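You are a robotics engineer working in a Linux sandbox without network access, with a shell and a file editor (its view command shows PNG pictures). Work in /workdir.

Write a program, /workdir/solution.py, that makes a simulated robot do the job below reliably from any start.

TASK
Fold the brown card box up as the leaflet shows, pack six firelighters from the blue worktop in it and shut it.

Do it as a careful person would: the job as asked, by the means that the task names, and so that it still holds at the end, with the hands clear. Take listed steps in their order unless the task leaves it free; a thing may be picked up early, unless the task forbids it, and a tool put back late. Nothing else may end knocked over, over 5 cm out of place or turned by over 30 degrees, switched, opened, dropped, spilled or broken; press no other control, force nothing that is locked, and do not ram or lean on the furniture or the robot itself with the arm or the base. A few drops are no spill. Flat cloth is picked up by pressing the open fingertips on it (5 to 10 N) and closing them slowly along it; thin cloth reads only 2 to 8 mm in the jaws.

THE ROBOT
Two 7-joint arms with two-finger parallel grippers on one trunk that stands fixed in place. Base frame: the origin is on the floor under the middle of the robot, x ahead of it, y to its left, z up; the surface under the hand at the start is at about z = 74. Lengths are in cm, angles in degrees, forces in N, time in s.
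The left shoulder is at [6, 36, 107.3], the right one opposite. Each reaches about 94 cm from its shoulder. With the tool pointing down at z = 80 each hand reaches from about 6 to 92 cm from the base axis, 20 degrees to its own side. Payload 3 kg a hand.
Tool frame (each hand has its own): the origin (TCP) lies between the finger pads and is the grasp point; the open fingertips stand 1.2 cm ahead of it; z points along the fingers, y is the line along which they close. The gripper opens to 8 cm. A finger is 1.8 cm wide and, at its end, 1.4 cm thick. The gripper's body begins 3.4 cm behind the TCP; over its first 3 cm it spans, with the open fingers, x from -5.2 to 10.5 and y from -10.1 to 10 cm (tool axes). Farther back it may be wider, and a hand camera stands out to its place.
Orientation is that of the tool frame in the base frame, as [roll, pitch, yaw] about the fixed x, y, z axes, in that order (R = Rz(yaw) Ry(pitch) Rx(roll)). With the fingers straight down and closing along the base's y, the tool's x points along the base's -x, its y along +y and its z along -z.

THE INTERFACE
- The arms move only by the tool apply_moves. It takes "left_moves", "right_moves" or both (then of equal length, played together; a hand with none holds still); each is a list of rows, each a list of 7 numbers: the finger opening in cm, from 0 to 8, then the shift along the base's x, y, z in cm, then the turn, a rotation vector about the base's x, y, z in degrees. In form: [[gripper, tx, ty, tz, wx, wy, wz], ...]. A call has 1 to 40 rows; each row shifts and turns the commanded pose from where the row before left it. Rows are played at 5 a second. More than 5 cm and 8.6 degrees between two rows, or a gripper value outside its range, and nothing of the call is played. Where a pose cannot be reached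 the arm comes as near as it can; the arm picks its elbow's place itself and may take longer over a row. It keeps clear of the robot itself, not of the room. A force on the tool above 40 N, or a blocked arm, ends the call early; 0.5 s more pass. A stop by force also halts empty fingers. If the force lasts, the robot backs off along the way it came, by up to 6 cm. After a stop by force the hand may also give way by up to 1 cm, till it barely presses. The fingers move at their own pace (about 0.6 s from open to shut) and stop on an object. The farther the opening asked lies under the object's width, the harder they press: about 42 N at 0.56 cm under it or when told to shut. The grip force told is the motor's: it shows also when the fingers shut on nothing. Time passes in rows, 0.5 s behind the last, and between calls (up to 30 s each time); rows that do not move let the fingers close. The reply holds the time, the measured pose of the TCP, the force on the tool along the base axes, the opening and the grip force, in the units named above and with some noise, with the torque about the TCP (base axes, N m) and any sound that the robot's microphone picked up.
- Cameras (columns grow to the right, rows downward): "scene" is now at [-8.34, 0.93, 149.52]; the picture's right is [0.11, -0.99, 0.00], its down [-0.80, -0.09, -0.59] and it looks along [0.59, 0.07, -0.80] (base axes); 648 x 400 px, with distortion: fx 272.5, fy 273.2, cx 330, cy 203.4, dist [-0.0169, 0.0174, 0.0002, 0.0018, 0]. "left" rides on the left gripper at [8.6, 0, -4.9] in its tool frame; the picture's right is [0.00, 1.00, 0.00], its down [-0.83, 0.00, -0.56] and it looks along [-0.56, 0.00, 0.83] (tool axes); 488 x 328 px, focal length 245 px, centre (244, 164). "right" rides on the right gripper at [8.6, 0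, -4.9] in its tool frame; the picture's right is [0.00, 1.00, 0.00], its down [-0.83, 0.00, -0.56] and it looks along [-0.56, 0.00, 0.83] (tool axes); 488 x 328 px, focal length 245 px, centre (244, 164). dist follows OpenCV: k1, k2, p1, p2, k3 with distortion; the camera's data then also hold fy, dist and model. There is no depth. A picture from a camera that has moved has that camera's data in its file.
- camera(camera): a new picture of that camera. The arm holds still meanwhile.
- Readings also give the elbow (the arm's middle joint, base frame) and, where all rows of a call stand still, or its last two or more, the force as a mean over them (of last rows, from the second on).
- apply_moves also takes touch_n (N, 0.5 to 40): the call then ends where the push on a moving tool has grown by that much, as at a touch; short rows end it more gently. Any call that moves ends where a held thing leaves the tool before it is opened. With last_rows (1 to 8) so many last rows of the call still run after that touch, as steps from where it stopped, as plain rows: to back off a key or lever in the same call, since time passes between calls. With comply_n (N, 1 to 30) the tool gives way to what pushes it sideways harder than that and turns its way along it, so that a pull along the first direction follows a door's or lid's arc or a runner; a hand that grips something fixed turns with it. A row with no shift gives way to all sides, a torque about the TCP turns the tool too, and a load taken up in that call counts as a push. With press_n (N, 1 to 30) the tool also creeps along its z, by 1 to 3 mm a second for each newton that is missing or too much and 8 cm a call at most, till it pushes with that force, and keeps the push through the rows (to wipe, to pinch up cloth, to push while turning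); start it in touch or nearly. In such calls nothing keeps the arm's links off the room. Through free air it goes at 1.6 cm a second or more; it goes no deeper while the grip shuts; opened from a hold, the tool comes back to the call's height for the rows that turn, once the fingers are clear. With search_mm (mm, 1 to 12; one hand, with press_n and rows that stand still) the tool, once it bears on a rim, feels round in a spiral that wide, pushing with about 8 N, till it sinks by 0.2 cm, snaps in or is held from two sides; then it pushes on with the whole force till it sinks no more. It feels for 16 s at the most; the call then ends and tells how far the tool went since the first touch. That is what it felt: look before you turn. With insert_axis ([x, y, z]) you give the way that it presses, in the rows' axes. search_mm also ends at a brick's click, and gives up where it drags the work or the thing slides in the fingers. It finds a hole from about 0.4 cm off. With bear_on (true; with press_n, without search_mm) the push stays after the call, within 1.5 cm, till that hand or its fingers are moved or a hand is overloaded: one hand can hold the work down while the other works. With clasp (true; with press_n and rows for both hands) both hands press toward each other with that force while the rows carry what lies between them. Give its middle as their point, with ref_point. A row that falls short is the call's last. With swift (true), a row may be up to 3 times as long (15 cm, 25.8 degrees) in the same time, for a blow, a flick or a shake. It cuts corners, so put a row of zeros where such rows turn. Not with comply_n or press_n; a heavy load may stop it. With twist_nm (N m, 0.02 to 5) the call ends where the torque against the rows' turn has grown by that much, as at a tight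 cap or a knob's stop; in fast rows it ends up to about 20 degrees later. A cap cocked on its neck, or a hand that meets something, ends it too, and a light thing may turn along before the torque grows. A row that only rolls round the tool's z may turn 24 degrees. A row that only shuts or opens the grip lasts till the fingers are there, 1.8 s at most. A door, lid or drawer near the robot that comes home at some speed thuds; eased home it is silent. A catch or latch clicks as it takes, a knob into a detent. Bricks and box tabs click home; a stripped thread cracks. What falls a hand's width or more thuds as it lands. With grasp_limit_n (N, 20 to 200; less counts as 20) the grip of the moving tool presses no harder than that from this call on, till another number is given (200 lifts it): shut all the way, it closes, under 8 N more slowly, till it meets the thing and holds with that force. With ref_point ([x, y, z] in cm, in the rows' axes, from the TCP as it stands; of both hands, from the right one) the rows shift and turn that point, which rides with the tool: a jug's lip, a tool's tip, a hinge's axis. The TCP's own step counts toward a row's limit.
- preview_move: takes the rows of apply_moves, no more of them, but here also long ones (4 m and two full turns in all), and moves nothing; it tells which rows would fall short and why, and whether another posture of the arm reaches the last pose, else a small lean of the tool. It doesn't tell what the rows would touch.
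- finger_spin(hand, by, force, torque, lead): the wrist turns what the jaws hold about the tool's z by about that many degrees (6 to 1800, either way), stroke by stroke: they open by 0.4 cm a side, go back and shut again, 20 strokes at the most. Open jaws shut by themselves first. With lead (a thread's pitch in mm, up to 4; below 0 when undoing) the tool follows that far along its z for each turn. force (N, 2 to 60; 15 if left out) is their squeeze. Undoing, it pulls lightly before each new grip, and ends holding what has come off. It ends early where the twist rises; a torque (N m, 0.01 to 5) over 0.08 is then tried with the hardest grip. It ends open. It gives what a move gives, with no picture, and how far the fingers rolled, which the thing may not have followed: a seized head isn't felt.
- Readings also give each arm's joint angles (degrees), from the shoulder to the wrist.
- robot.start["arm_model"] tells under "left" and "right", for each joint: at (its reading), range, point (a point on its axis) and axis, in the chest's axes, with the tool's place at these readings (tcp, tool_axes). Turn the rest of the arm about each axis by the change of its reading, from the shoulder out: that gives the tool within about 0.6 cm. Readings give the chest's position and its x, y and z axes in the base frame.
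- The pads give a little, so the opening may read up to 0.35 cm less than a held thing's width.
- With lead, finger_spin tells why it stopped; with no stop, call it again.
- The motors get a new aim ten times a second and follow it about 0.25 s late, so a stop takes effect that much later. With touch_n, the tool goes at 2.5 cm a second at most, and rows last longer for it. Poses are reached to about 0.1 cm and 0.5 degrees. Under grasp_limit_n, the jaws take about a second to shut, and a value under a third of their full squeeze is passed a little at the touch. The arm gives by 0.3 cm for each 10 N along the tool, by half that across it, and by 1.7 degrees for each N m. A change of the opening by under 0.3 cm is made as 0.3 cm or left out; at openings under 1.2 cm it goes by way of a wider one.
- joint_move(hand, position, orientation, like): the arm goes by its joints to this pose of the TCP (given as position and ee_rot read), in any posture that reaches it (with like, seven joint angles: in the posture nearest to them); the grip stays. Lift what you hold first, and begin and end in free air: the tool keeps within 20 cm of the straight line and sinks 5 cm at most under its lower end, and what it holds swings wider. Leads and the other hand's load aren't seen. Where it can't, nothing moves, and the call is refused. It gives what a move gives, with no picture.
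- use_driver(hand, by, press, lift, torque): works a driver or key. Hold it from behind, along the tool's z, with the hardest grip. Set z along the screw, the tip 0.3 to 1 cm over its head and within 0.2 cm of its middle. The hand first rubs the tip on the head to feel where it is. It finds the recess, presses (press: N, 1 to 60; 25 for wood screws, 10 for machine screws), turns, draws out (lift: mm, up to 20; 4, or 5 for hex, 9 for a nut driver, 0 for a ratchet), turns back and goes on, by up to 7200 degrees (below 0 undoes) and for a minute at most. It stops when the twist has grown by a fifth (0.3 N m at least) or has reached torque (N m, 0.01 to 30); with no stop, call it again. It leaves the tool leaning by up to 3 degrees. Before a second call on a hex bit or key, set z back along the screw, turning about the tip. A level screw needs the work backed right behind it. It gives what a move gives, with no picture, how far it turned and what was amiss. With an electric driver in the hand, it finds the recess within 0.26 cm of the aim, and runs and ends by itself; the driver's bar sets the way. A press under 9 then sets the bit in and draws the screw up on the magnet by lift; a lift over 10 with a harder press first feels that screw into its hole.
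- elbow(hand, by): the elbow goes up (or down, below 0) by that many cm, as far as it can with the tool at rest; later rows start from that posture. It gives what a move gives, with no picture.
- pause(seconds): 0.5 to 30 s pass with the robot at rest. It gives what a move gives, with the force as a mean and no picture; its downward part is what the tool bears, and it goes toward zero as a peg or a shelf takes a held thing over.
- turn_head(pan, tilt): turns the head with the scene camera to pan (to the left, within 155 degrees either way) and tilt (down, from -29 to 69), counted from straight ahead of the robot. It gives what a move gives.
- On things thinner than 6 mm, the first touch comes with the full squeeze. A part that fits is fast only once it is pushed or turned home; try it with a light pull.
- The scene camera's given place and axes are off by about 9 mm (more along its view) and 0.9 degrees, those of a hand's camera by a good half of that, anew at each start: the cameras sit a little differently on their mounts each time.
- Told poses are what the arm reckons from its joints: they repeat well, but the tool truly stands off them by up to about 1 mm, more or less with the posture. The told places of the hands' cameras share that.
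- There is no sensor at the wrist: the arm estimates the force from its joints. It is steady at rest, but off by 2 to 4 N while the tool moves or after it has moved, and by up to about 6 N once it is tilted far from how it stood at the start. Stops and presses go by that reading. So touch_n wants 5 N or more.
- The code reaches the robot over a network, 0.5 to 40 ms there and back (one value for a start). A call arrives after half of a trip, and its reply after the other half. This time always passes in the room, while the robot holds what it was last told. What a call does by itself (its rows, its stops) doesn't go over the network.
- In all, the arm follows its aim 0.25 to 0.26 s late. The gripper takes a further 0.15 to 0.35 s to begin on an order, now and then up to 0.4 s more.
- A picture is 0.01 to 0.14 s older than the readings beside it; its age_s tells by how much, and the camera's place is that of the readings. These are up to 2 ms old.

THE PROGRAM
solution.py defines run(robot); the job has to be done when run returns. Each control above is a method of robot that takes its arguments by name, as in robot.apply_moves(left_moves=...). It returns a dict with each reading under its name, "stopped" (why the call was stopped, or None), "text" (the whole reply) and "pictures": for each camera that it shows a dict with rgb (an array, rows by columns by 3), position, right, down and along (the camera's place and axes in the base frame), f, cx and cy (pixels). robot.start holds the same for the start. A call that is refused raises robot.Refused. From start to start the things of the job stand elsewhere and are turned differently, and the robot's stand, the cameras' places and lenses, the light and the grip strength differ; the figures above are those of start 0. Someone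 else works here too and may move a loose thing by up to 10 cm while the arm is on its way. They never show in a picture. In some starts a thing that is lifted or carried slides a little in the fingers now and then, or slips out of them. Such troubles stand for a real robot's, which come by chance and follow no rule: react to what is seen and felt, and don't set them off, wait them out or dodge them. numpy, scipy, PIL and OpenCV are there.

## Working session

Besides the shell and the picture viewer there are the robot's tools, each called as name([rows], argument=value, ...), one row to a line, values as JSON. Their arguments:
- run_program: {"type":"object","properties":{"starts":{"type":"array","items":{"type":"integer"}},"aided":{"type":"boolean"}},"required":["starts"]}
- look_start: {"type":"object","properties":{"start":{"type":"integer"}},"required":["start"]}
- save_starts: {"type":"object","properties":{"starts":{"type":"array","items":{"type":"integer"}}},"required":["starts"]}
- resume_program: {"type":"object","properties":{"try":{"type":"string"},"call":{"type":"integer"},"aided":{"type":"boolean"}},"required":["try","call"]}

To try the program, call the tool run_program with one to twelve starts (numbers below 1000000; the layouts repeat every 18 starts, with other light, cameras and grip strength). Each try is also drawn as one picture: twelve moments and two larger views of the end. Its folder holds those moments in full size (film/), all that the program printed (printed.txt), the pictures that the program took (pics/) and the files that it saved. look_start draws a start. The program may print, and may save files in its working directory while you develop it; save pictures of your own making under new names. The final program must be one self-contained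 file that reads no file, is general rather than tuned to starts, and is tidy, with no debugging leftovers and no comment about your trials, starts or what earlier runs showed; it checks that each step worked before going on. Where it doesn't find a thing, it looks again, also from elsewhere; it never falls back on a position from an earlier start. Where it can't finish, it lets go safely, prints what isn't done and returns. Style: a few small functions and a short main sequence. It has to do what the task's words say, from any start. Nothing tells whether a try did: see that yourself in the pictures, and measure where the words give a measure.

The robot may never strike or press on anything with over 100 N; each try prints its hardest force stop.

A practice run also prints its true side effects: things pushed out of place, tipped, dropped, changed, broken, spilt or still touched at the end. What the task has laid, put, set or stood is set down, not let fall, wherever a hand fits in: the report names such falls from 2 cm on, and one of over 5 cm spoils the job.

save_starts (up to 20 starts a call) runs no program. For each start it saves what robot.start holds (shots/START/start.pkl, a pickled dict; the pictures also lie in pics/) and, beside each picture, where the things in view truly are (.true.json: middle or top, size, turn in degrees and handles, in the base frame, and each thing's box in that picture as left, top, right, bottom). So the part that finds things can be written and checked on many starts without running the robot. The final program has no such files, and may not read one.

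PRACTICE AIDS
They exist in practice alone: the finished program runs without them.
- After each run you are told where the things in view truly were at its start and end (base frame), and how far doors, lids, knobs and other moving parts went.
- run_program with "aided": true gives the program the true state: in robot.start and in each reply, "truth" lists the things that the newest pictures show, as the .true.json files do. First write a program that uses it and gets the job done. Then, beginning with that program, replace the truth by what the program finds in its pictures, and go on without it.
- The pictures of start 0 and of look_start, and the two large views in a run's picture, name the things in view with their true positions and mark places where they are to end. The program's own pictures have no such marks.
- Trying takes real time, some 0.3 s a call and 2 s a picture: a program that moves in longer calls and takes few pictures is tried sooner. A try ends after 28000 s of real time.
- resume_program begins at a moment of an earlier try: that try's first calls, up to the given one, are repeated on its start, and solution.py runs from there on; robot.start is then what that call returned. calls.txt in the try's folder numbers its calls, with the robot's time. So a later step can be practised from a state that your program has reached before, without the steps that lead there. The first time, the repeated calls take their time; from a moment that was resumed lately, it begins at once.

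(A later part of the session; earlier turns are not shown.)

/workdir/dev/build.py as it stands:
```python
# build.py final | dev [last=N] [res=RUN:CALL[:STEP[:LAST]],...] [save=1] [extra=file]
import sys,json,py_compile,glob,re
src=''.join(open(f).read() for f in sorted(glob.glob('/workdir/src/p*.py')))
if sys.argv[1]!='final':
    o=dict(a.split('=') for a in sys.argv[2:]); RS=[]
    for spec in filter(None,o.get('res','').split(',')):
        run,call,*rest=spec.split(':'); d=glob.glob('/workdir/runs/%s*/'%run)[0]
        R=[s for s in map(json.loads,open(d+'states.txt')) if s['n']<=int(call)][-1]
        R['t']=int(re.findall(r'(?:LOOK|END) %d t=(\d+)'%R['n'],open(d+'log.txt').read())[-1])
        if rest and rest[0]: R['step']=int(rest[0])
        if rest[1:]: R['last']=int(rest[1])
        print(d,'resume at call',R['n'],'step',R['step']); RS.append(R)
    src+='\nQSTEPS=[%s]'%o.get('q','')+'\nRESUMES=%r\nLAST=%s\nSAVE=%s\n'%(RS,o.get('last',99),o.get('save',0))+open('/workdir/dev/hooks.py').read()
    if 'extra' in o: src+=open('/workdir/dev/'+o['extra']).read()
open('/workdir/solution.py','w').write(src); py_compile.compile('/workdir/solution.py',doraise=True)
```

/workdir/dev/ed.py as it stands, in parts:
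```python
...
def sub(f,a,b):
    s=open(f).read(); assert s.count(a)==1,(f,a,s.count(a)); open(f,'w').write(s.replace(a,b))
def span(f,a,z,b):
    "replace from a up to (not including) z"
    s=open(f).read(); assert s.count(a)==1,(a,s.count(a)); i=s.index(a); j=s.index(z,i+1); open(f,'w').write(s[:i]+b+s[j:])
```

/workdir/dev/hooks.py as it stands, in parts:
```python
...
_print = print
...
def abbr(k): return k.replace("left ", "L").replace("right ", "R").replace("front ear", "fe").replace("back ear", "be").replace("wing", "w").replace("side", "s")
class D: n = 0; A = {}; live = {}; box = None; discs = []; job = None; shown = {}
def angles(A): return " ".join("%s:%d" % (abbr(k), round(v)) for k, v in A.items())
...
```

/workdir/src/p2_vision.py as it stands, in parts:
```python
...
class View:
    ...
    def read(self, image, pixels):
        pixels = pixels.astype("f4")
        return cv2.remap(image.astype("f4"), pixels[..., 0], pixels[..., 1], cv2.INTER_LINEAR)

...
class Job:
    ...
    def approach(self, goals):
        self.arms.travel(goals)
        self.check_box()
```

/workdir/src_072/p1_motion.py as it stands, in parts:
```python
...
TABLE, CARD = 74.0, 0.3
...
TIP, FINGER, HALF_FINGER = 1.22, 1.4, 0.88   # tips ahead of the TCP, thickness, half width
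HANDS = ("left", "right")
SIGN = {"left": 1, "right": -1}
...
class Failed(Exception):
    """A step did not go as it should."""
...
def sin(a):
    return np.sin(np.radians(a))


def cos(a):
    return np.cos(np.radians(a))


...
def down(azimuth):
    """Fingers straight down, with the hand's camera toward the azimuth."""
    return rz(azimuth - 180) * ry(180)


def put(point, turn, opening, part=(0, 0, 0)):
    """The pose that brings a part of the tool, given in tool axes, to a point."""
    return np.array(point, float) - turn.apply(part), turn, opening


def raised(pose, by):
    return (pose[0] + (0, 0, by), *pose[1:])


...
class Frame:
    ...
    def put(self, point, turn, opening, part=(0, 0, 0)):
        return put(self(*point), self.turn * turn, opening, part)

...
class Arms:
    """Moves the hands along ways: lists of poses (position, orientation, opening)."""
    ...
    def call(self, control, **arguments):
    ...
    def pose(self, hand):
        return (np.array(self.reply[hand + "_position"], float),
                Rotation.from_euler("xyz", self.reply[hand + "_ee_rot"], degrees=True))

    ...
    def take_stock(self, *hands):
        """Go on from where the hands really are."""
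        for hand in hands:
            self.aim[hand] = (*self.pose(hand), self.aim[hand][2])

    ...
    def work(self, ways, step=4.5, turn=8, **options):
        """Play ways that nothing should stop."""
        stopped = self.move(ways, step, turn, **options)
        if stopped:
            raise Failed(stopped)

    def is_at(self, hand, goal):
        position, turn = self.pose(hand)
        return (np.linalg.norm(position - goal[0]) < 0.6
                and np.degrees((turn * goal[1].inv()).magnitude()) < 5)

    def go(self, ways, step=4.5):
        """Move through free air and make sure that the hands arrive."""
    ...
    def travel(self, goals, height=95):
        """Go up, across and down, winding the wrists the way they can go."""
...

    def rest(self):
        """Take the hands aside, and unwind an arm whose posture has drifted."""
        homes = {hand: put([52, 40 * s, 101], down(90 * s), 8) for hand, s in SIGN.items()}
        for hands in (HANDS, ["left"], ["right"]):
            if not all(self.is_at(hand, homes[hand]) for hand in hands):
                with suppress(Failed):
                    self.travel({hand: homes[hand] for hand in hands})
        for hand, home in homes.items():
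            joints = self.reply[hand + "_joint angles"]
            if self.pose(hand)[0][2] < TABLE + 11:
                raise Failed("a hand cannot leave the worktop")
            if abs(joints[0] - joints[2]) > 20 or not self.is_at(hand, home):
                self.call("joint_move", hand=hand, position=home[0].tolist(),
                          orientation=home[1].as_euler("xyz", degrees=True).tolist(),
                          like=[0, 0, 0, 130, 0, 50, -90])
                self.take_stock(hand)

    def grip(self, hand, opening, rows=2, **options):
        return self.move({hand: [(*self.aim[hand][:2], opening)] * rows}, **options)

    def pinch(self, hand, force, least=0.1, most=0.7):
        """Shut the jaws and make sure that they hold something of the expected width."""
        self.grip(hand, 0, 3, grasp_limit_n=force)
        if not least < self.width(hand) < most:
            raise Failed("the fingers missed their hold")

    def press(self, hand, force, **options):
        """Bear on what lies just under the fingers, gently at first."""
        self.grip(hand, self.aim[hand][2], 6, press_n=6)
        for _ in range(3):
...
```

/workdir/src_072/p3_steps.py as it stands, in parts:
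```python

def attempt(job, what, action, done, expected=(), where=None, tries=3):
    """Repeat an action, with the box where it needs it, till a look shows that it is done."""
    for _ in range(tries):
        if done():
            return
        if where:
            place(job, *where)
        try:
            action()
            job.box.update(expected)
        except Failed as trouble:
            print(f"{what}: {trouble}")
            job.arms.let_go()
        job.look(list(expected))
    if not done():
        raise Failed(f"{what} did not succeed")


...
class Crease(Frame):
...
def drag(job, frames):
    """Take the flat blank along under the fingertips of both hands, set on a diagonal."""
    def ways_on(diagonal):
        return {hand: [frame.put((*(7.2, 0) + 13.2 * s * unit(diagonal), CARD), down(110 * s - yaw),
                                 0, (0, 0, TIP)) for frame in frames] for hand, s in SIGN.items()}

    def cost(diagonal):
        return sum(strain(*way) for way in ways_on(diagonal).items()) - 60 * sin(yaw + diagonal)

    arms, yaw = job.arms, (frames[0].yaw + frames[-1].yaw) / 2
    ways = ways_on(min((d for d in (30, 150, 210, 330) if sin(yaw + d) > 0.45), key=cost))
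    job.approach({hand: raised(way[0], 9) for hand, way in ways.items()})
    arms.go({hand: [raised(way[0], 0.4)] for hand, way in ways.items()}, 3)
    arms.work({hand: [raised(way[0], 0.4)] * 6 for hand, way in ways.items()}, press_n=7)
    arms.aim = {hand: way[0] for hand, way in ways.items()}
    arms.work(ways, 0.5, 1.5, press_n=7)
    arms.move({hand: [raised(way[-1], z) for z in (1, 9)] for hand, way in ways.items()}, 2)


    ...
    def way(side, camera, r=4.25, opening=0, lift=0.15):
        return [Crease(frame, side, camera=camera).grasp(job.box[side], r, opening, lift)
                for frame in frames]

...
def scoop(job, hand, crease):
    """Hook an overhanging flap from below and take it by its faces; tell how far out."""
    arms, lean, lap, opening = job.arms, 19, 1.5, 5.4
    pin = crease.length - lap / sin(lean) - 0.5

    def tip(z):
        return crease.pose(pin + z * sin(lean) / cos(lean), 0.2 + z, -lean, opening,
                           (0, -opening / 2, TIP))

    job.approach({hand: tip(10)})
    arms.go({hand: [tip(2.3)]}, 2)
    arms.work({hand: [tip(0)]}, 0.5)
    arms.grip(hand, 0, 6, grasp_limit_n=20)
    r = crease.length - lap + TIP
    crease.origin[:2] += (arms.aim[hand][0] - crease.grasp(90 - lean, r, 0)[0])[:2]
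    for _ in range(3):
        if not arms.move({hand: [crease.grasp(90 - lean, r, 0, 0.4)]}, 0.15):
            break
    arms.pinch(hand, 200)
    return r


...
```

```bash
cd /workdir; n=$(grep -n "BENCH.* a -11" runs/073_start47/log.txt | cut -d: -f1); sed -n "$((n-4)),$((n+5))p" runs/073_start47/log.txt | sed 's/  */ /g' | cut -c1-150;  grep BENCH runs/073_start47/log.txt | awk '{printf "%s %s %s %s/%s %s | ", $3,$6,$10,$12,$14,$16}'; echo; grep "TEXT" runs/073_start4[02]/log.txt | cut -c1-120
```

```text
A 3.20 11 -0/9 0.90 | B 3.16 10 -0/10 1.20 | C 2.80 10 -0/9 0.70 | D 2.68 12 -0/9 1.30 | A 3.16 10 0/10 1.10 | B 3.16 10 -0/9 1.00 | C 2.72 10 0/7 1.30 | D 3.04 9 0/8 1.10 | A 2.80 4 -0/10 1.20 | B 4.20 -0 -0/1 0.60 | C 2.80 11 1/9 0.80 | D 2.72 12 -0/10 0.80 | A 3.24 11 0/9 0.80 | B 3.24 14 -0/10 1.10 | C 2.84 10 -0/8 1.10 | D 2.72 13 -0/10 1.30 | A 3.16 10 0/9 1.00 | B 3.04 13 -0/10 0.80 | C 2.80 10 -0/9 1.20 | D 3.04 10 -0/8 1.00 | A 3.12 10 0/10 0.90 | B 3.20 11 -0/9 0.90 | C 2.80 9 -0/8 1.00 | D 2.64 7 -0/7 1.10 | A 3.04 11 0/10 0.50 | B 3.20 13 -1/9 1.00 | C 2.96 10 -0/8 1.00 | D 2.76 8 0/7 1.20 | A 3.20 12 0/10 0.80 | B 3.16 10 -0/9 1.10 | C 2.88 9 -0/8 1.20 | D 2.72 15 -0/10 1.20 | A 3.20 11 -0/9 1.00 | B 3.16 12 -0/9 1.20 | C 3.00 9 -0/9 1.00 | D 2.48 20 -0/-10 -0.10 | A 3.00 12 -4/9 0.90 | B 3.12 12 -0/8 1.10 | C 2.96 9 -0/9 1.10 | D 2.72 13 -0/10 1.20 | A 3.28 13 0/10 0.90 | B 3.08 15 -0/11 1.00 | C 2.84 11 -0/9 1.10 | D 2.60 11 -0/10 0.90 | A 3.20 14 0/10 0.80 | B 3.28 12 -0/10 1.00 | C 3.12 12 -0/9 0.70 | D 3.04 11 -0/8 1.00 | 
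runs/073_start40/log.txt:  TEXT 172 ['drag:663', 'carry:695'] stopped in row 4 (right hand): the force on the tool passe
runs/073_start40/log.txt:  TEXT 634 ['bench:1343', 'run:1208'] stopped in row 7 (right hand): the force on the tool pass
runs/073_start40/log.txt:  TEXT 892 ['drag:663', 'carry:695'] stopped in row 3 (right hand): the force on the tool passe
runs/073_start40/log.txt:  TEXT 952 ['bench:1350', 'run:1208'] stopped in row 1 (right hand): the force on the tool pass
runs/073_start42/log.txt:  TEXT 58 ['deliver:1066', 'park:1094'] stopped in row 7 (right hand): the force on the tool ch
runs/073_start42/log.txt:  TEXT 310 ['drag:663', 'carry:695'] stopped in row 3 (right hand): the force on the tool passe
runs/073_start42/log.txt:  TEXT 321 ['drag:663', 'carry:695'] stopped in row 3 (right hand): the force on the tool passe
runs/073_start42/log.txt:  TEXT 812 ['drag:663', 'carry:695'] stopped in row 3 (right hand): the force on the tool passe
runs/073_start42/log.txt:  TEXT 1380 ['drag:663', 'carry:695'] stopped in row 3 (right hand): the force on the tool passsed: invalid option -- '4'
Usage: sed [OPTION]... {script-only-if-no-other-script} [input-file]...

  -n, --quiet, --silent
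                 suppress automatic printing of pattern space
      --debug
                 annotate program execution
  -e script, --expression=script
                 add the script to the commands to be executed
  -f script-file, --file=script-file
                 add the contents of script-file to the commands to be executed
  --follow-symlinks
                 follow symlinks when processing in place
  -i[SUFFIX], --in-place[=SUFFIX]
                 edit files in place (makes backup if SUFFIX supplied)
  -l N, --line-length=N
                 specify the desired line-wrap length for the 'l' command
  --posix
                 disable all GNU extensions.
  -E, -r, --regexp-extended
                 use extended regular expressions in the script
                 (for portability use POSIX -E).
  -s, --separate
                 consider files as separate rather than as a single,
                 continuous long stream.
      --sandbox
                 operate in sandbox mode (disable e/r/w commands).
  -u, --unbuffered
                 load minimal amounts of data from the input files and flush
                 the output buffers more often
  -z, --null-data
                 separate lines by NUL characters
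      --help     display this help and exit
      --version  output version information and exit

If no -e, --expression, -f, or --file option is given, then the first
non-option argument is taken as the sed script to interpret.  All
remaining arguments are names of input files; if no input files are
specified, then the standard input is read.

GNU sed home page: <https://www.gnu.org/software/sed/>.
General help using GNU software: <https://www.gnu.org/gethelp/>.
```

```bash
cd /workdir; grep -h "BENCH" runs/073_start*/log.txt | awk '$14<0' | head; for s in 36 42 47; do n=$(grep -n "BENCH.* a -1[01]" runs/073_start$s/log.txt | cut -d: -f1 | head -1); [ -n "$n" ] && sed -n "$((n-3)),$((n+4))p" runs/073_start$s/log.txt | sed 's/  */ /g' | cut -c1-130; done; grep -B3 -A1 "TEXT 310\|TEXT 321" runs/073_start42/log.txt | sed 's/  */ /g' | cut -c1-130; grep -c "DO moving" runs/073_start*/log.txt
```

```text
BENCH inner D ok g 2.28 f0 12 fz 19 a0 -0 a -11 dx 0.00 t 641.4 None
BENCH inner D ok g 2.48 f0 13 fz 20 a0 -0 a -10 dx -0.10 t 1942.5 None
 . 342 bench:1338 r g5.35 F[-1 2 -1] [48. 7. 74.2 -1. ] 
 . 343 bench:1340 r g5.35 F[-7 -2 12] [47.8 7.1 74.7 -1. ] inner:-13 top:-9 front:-3
 . 344 bench:1343 r g2.28 F[-7 -1 19] [47.8 7.1 74.7 0. ] inner:-11 top:-6
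BENCH inner D ok g 2.28 f0 12 fz 19 a0 -0 a -11 dx 0.00 t 641.4 None
 . 345 bench:1349 r g2.28 F[-13 -1 17] [47.8 7.1 74.7 0. ] 
 . 346 bench:1350 r g5.38 F[ 0 1 -1] [46.6 6.8 74.5 -2. ] inner:-8
 . 347 bench:1352 r g5.38 F[-1 1 -3] [46.8 7.1 74.2 0. ] top:-1 inner:-4 front:-1
LOOK 353 t=655 [46.7 7.1 -0.2] err [-0.06 0.01 -0.23] inner:-6/-4
 . 996 bench:1340 r g5.40 F[-4 -3 13] [47.9 7.2 74.7 -1. ] inner:-13 top:-9 front:-3
 POSTURE 997 bench:1343 right [-89 -33 148 147 -1 -4 -24] [35. 0. 75.]
 . 997 bench:1343 r g2.48 F[-5 -4 20] [47.8 7.2 74.7 -1. ] inner:-10 top:-6
BENCH inner D ok g 2.48 f0 13 fz 20 a0 -0 a -10 dx -0.10 t 1942.5 None
 POSTURE 998 bench:1349 right [-89 -33 148 147 -1 -4 -24] [35. 0. 75.]
 . 998 bench:1349 r g2.48 F[-11 -5 20] [47.8 7.2 74.7 -1. ] 
 POSTURE 999 bench:1350 right [-89 -32 148 147 -1 -4 -24] [34. 0. 75.]
 . 999 bench:1350 r g5.40 F[2 0 2] [46.6 6.8 74.5 -2. ] inner:-8
LOOK 306 t=573 [48.9 6. -4.9] err [-0.09 0.08 0.06] 
DO moving the box 306
 . 309 drag:662 l g0.00 F[-1 0 0] r g0.00 F[-2 0 -2] [49. 5.9 74.2 -5. ] 
 TEXT 310 ['drag:663', 'carry:695'] stopped in row 3 (right hand): the force on the tool passed its limit at 40 N (the readings ar
 . 310 drag:663 l g0.00 F[-3 -1 0] r g0.41 F[-2 2 0] [49.1 5.9 74.2 -5. ] 
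--
LOOK 317 t=592 [49. 6. -4.9] err [-0.1 0.07 0.15] 
DO moving the box 317
 . 320 drag:662 l g0.00 F[-1 0 1] r g0.00 F[ 0 1 -2] [49.1 5.9 74.2 -5. ] 
 TEXT 321 ['drag:663', 'carry:695'] stopped in row 3 (right hand): the force on the tool passed its limit at 40 N (the readings ar
 . 321 drag:663 l g0.00 F[-1 1 0] r g0.00 F[-2 0 -1] [49.1 5.9 74.2 -5. ] 
runs/073_start36/log.txt:50
runs/073_start38/log.txt:28
runs/073_start40/log.txt:38
runs/073_start42/log.txt:55
runs/073_start46/log.txt:32
runs/073_start47/log.txt:49
```

```bash
cd /workdir; grep -h ^edge runs/06[6-9]_start*/log.txt runs/07*_start*/log.txt | cut -c6-9 | sort | uniq -c | tr '\n' ' '; cat dev/ed.py; cat > /tmp/e.py <<'E'
exec(open('/workdir/dev/ed.py').read())
span(A,'    def rest(self):','    def grip(self',
'''    def rest(self):
        """Take the hands aside. Where the joints find no way there, try another height."""
        for height in (101, 108, 97):
            homes = {hand: put([52, 40 * s, height], down(90 * s), 8) for hand, s in SIGN.items()}
            for hands in (HANDS, ["left"], ["right"]):
                if not all(self.is_at(hand, homes[hand]) for hand in hands):
                    with suppress(Failed):
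                        self.travel({hand: homes[hand] for hand in hands})
            if min(self.pose(hand)[0][2] for hand in HANDS) < TABLE + 11:
                raise Failed("a hand cannot leave the worktop")
            for hand, home in homes.items():
                with suppress(Failed):
                    self.unwind(hand, home)
            if not any(self.wound_up(hand, home) for hand, home in homes.items()):
                return

    def wound_up(self, hand, home):
        """Whether the arm is short of its home, or there in a posture that has drifted."""
        joints = self.reply[hand + "_joint angles"]
        return abs(joints[0] - joints[2]) > 20 or not self.is_at(hand, home)

    def unwind(self, hand, home):
        if self.wound_up(hand, home):
            self.call("joint_move", hand=hand, position=home[0].tolist(),
                      orientation=home[1].as_euler("xyz", degrees=True).tolist(),
                      like=[0, 0, 0, 130, 0, 50, -90])
            self.take_stock(hand)

''')
E
python3 /tmp/e.py; sed -n '/def rest/,/def grip/p' src/p1_motion.py | tail -8
```

```text
      6 25.1       6 25.2       2 25.3       1 29.8       2 30.0       3 30.1       9 30.2       3 30.3       2 35.0       4 35.1       1 35.2       2 40.0       1 40.1 V='/workdir/src/p2_vision.py'; S='/workdir/src/p3_steps.py'; M='/workdir/src/p4_main.py'; A='/workdir/src/p1_motion.py'
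def sub(f,a,b):
    s=open(f).read(); assert s.count(a)==1,(f,a,s.count(a)); open(f,'w').write(s.replace(a,b))
def span(f,a,z,b):
    "replace from a up to (not including) z"
    s=open(f).read(); assert s.count(a)==1,(a,s.count(a)); i=s.index(a); j=s.index(z,i+1); open(f,'w').write(s[:i]+b+s[j:])
    def unwind(self, hand, home):
        if self.wound_up(hand, home):
            self.call("joint_move", hand=hand, position=home[0].tolist(),
                      orientation=home[1].as_euler("xyz", degrees=True).tolist(),
                      like=[0, 0, 0, 130, 0, 50, -90])
            self.take_stock(hand)

    def grip(self, hand, opening, rows=2, **options):
```

```bash
cd /workdir; cat > /tmp/e.py <<'E'
exec(open('/workdir/dev/ed.py').read())
span(S,'    arms, lean, lap, opening = job.arms, 19, 1.5, 5.4','    r = crease.length - lap + TIP',
'''    arms, lean, lap = job.arms, 19, 1.5

    def astride_end(z):
        """The inner fingertip z over the worktop, the outer one beyond the flap's end."""
        return crease.pose(crease.length - 5.55 + z * sin(lean) / cos(lean), z, -lean, 6,
                           (0, -3, TIP))

    job.approach({hand: astride_end(10)})
    arms.go({hand: [astride_end(2.8)]}, 2)
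    arms.work({hand: [astride_end(0.5)]}, 0.5, touch_n=8)
    arms.work({hand: [(*arms.aim[hand][:2], 0)] * 6}, grasp_limit_n=20)
''')
sub(S,'where=None, tries=3)','where=None, tries=5)')
span(S,'    arms.go({hand: [raised(way[0], 0.4)] for hand, way in ways.items()}, 3)','    arms.work(ways, 0.5, 1.5, press_n=7)',
'''    arms.go({hand: [raised(way[0], 0.5)] for hand, way in ways.items()}, 3)
    arms.work({hand: way[:1] for hand, way in ways.items()}, 0.1)
    arms.work({hand: way[:1] * 6 for hand, way in ways.items()}, press_n=7)
''')
E
python3 /tmp/e.py; cat > dev/diag114.py <<'E'

def run(robot):
    arms = Arms(robot)
    call0 = arms.call
    def c(control, **kw):
        try: r = call0(control, **kw)
        except Failed as e:
            _print("REFUSED", control, kw.get("hand"), e); raise
        _print(control, kw.get("hand"), [(arms.pose(h)[0].round(), np.round(arms.reply[h + "_joint angles"])) for h in HANDS]); return r
    arms.call = c
    _print([(arms.pose(h)[0].round(), np.round(arms.reply[h + "_joint angles"])) for h in HANDS])
    arms.aim["right"] = (*arms.aim["right"][:2], 3)
    arms.rest()
E
python3 dev/build.py dev extra=diag114.py
```

```text
(no output)
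```

resume_program(try="072_start114", call=521)

```text
start 114: the program crashed; ended at 1044 s after 1 calls; force stops 0; side effects: none; picture: runs/074_start114/film.png
truly, at the start (base frame, cm): brown card box middle [53.0, -2.3, 74.1], turned -71.0 degrees; firelighter middle [63.0, 18.0, 75.3], turned 10.0 degrees; brown card box inside top [53.1, -2.2, 74.3], turned -71.0 degrees; firelighter middle [50.6, 16.1, 75.3], turned -88.0 degrees; firelighter middle [63.6, 24.9, 75.3], turned -76.0 degrees; firelighter middle [75.6, -21.0, 75.3], turned 178.0 degrees; firelighter middle [50.5, -23.9, 75.3], turned 73.0 degrees; firelighter middle [44.3, -31.2, 75.3], turned 84.0 degrees; brown card box left back ear middle [57.8, 11.2, 74.1], turned to 0.0 degrees (shut 90.0, open 0.0); brown card box left lid wing middle [66.5, 13.3, 74.1], turned to 0.0 degrees (shut 90.0, open 0.0); brown card box left side middle [49.3, 8.2, 74.1], turned to 0.0 degrees (shut 90.0, open 0.0); brown card box right side middle [56.7, -12.8, 74.1], turned to 0.0 degrees (shut 90.0, open 0.0); brown card box back wall middle [61.6, 0.7, 74.1], turned to -0.0 degrees (shut 90.0, open 0.0); brown card box left front ear middle [40.6, 5.1, 74.1], turned to 0.0 degrees (shut 90.0, open 0.0); brown card box right front ear middle [48.0, -15.8, 74.1], turned to 0.0 degrees (shut 90.0, open 0.0); brown card box lid middle [69.7, 3.6, 74.1], turned to 0.0 degrees (shut 90.0, open 0.0)
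truly, at the end (base frame, cm): brown card box middle [59.9, 0.0, 74.1], turned 90.0 degrees; firelighter middle [45.6, 44.1, 75.3], turned -88.0 degrees; brown card box inside top [59.7, 0.0, 74.3], turned 90.0 degrees; firelighter middle [53.4, 44.0, 75.3], turned -34.0 degrees; firelighter middle [45.2, -44.0, 75.3], turned 178.0 degrees; firelighter middle [53.2, -44.1, 75.3], turned 74.0 degrees; firelighter middle [61.4, 44.1, 75.3], turned -77.0 degrees; firelighter middle [61.3, -44.0, 75.3], turned 83.0 degrees; brown card box right side middle [59.9, 9.2, 76.1], turned to 89.6 degrees (shut 90.0, open 0.0); brown card box left side middle [59.8, -9.2, 76.1], turned to 89.6 degrees (shut 90.0, open 0.0); brown card box right lid wing middle [41.9, 10.2, 74.2], turned to 0.7 degrees (shut 90.0, open 0.0); brown card box left lid wing middle [41.9, -9.2, 75.5], turned to 68.5 degrees (shut 90.0, open 0.0); brown card box right back ear middle [52.7, 7.0, 76.1], turned to 81.6 degrees (shut 90.0, open 0.0); brown card box left back ear middle [52.7, -6.9, 76.1], turned to 81.2 degrees (shut 90.0, open 0.0)
truly, parts that move: brown card box left back ear turns from 90 (shut) to 0 (open) degrees: 0 at the start, -31.1 to 138.5 on the way, 81.2 at the end; brown card box left lid wing turns from 90 (shut) to 0 (open) degrees: 0 at the start, 0 to 118.1 on the way, 68.5 at the end; brown card box left side turns from 90 (shut) to 0 (open) degrees: 0 at the start, 0 to 148.9 on the way, 89.6 at the end; brown card box right side turns from 90 (shut) to 0 (open) degrees: 0 at the start, 0 to 149.2 on the way, 89.6 at the end; brown card box back wall turns from 90 (shut) to 0 (open) degrees: -0 at the start, -0.4 to 0.5 on the way, -0 at the end; brown card box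 left front ear turns from 90 (shut) to 0 (open) degrees: 0 at the start, -30.4 to 137.8 on the way, 89.5 at the end; brown card box right front ear turns from 90 (shut) to 0 (open) degrees: 0 at the start, -31.7 to 140 on the way, 89.5 at the end; brown card box lid turns from 90 (shut) to 0 (open) degrees: 0 at the start, -0.1 to 1.7 on the way, 0.1 at the end
[(array([ 52.,  40., 101.]), array([ -1., -10.,  -4., 140.,  -1.,  51., -94.])), (array([33.,  0., 84.]), array([ -8.,  22.,  57., 145., -67.,  30.,  17.]))]
Traceback (most recent call last):
  File "solution.py", line 1343, in run
    arms.rest()
    ~~~~~~~~~^^
  File "solution.py", line 212, in rest
    self.travel({hand: homes[hand] for hand in hands})
    ~~~~~~~~~~~^^^^^^^^^^^^^^^^^^^^^^^^^^^^^^^^^^^^^^^
  File "solution.py", line 203, in travel
    self.go(ways)
    ~~~~~~~^^^^^^
  File "solution.py", line 178, in go
    self.work(ways, step)
    ~~~~~~~~~^^^^^^^^^^^^
  File "solution.py", line 165, in work
    stopped = self.move(ways, step, turn, **options)
  File "solution.py", line 158, in move
    if self.call("apply_moves", **moves, **options)["stopped"]:
       ~~~~~~~~~^^^^^^^^^^^^^^^^^^^^^^^^^^^^^^^^^^^
  File "solution.py", line 1336, in c
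    try: r = call0(control, **kw)
             ~~~~~^^^^^^^^^^^^^^^
  File "solution.py", line 1271, in call
    if control == "apply_moves" and h + "_moves" in kw and (abs(q[2]) > 90 or D.step in QSTEPS): log("  POSTURE", D.n, names[0], h, np.round(q).astype(int), self.pose(h)[0].round())
                                                                              ^^^^^^
AttributeError: type object 'D' has no attribute 'step'
```

```bash
cd /workdir; sed -i 's/^class D: n = 0;/class D: step = 0; n = 0;/' dev/hooks.py; python3 dev/build.py dev extra=diag114.py
```

```text
(no output)
```

resume_program(try="072_start114", call=521)

```text
start 114: the program ran to its end; ended at 1048 s after 2 calls; force stops 0; side effects: none; picture: runs/075_start114/film.png
truly, at the start (base frame, cm): brown card box middle [53.0, -2.3, 74.1], turned -71.0 degrees; firelighter middle [63.0, 18.0, 75.3], turned 10.0 degrees; brown card box inside top [53.1, -2.2, 74.3], turned -71.0 degrees; firelighter middle [50.6, 16.1, 75.3], turned -88.0 degrees; firelighter middle [63.6, 24.9, 75.3], turned -76.0 degrees; firelighter middle [75.6, -21.0, 75.3], turned 178.0 degrees; firelighter middle [50.5, -23.9, 75.3], turned 73.0 degrees; firelighter middle [44.3, -31.2, 75.3], turned 84.0 degrees; brown card box left back ear middle [57.8, 11.2, 74.1], turned to 0.0 degrees (shut 90.0, open 0.0); brown card box left lid wing middle [66.5, 13.3, 74.1], turned to 0.0 degrees (shut 90.0, open 0.0); brown card box left side middle [49.3, 8.2, 74.1], turned to 0.0 degrees (shut 90.0, open 0.0); brown card box right side middle [56.7, -12.8, 74.1], turned to 0.0 degrees (shut 90.0, open 0.0); brown card box back wall middle [61.6, 0.7, 74.1], turned to -0.0 degrees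 (shut 90.0, open 0.0); brown card box left front ear middle [40.6, 5.1, 74.1], turned to 0.0 degrees (shut 90.0, open 0.0); brown card box right front ear middle [48.0, -15.8, 74.1], turned to 0.0 degrees (shut 90.0, open 0.0); brown card box lid middle [69.7, 3.6, 74.1], turned to 0.0 degrees (shut 90.0, open 0.0)
truly, at the end (base frame, cm): brown card box middle [59.9, 0.0, 74.1], turned 90.0 degrees; firelighter middle [45.6, 44.1, 75.3], turned -88.0 degrees; brown card box inside top [59.7, 0.0, 74.3], turned 90.0 degrees; firelighter middle [53.4, 44.0, 75.3], turned -34.0 degrees; firelighter middle [45.2, -44.0, 75.3], turned 178.0 degrees; firelighter middle [53.2, -44.1, 75.3], turned 74.0 degrees; firelighter middle [61.4, 44.1, 75.3], turned -77.0 degrees; firelighter middle [61.3, -44.0, 75.3], turned 83.0 degrees; brown card box left side middle [59.8, -9.2, 76.1], turned to 89.6 degrees (shut 90.0, open 0.0); brown card box right side middle [59.9, 9.2, 76.1], turned to 89.6 degrees (shut 90.0, open 0.0); brown card box left lid wing middle [41.9, -9.2, 75.5], turned to 68.5 degrees (shut 90.0, open 0.0); brown card box right lid wing middle [41.9, 10.2, 74.2], turned to 0.7 degrees (shut 90.0, open 0.0); brown card box right back ear middle [52.7, 7.0, 76.1], turned to 81.6 degrees (shut 90.0, open 0.0); brown card box left back ear middle [52.7, -6.9, 76.1], turned to 81.2 degrees (shut 90.0, open 0.0)
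truly, parts that move: brown card box left back ear turns from 90 (shut) to 0 (open) degrees: 0 at the start, 0 to 81.2 on the way, 81.2 at the end; brown card box left lid wing turns from 90 (shut) to 0 (open) degrees: 0 at the start, 0 to 68.5 on the way, 68.5 at the end; brown card box left side turns from 90 (shut) to 0 (open) degrees: 0 at the start, 0 to 89.6 on the way, 89.6 at the end; brown card box right side turns from 90 (shut) to 0 (open) degrees: 0 at the start, 0 to 89.6 on the way, 89.6 at the end; brown card box back wall turns from 90 (shut) to 0 (open) degrees: -0 at the start, -0 to -0 on the way, -0 at the end; brown card box left front ear turns from 90 (shut) to 0 (open) degrees: 0 at the start, 0 to 0 on the way, 0 at the end; brown card box right front ear turns from 90 (shut) to 0 (open) degrees: 0 at the start, 0 to 0 on the way, 0 at the end; brown card box lid turns from 90 (shut) to 0 (open) degrees: 0 at the start, 0 to 0.1 on the way, 0.1 at the end
[(array([ 52.,  40., 101.]), array([ -1., -10.,  -4., 140.,  -1.,  51., -94.])), (array([33.,  0., 84.]), array([ -8.,  22.,  57., 145., -67.,  30.,  17.]))]
apply_moves None [(array([ 52.,  40., 101.]), array([ -1., -10.,  -4., 140.,  -1.,  50., -94.])), (array([ 52., -40., 101.]), array([-101.,   53.,  105.,  136.,  -54.,   73.,  -56.]))]
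joint_move right [(array([ 52.,  40., 101.]), array([ -1., -10.,  -4., 140.,  -1.,  50., -94.])), (array([ 52., -40., 101.]), array([ -4., -10.,  -1., 140.,  -0.,  50., -95.]))]
```

```bash
cd /workdir
python3 dev/build.py dev
```

```text
(no output)
```

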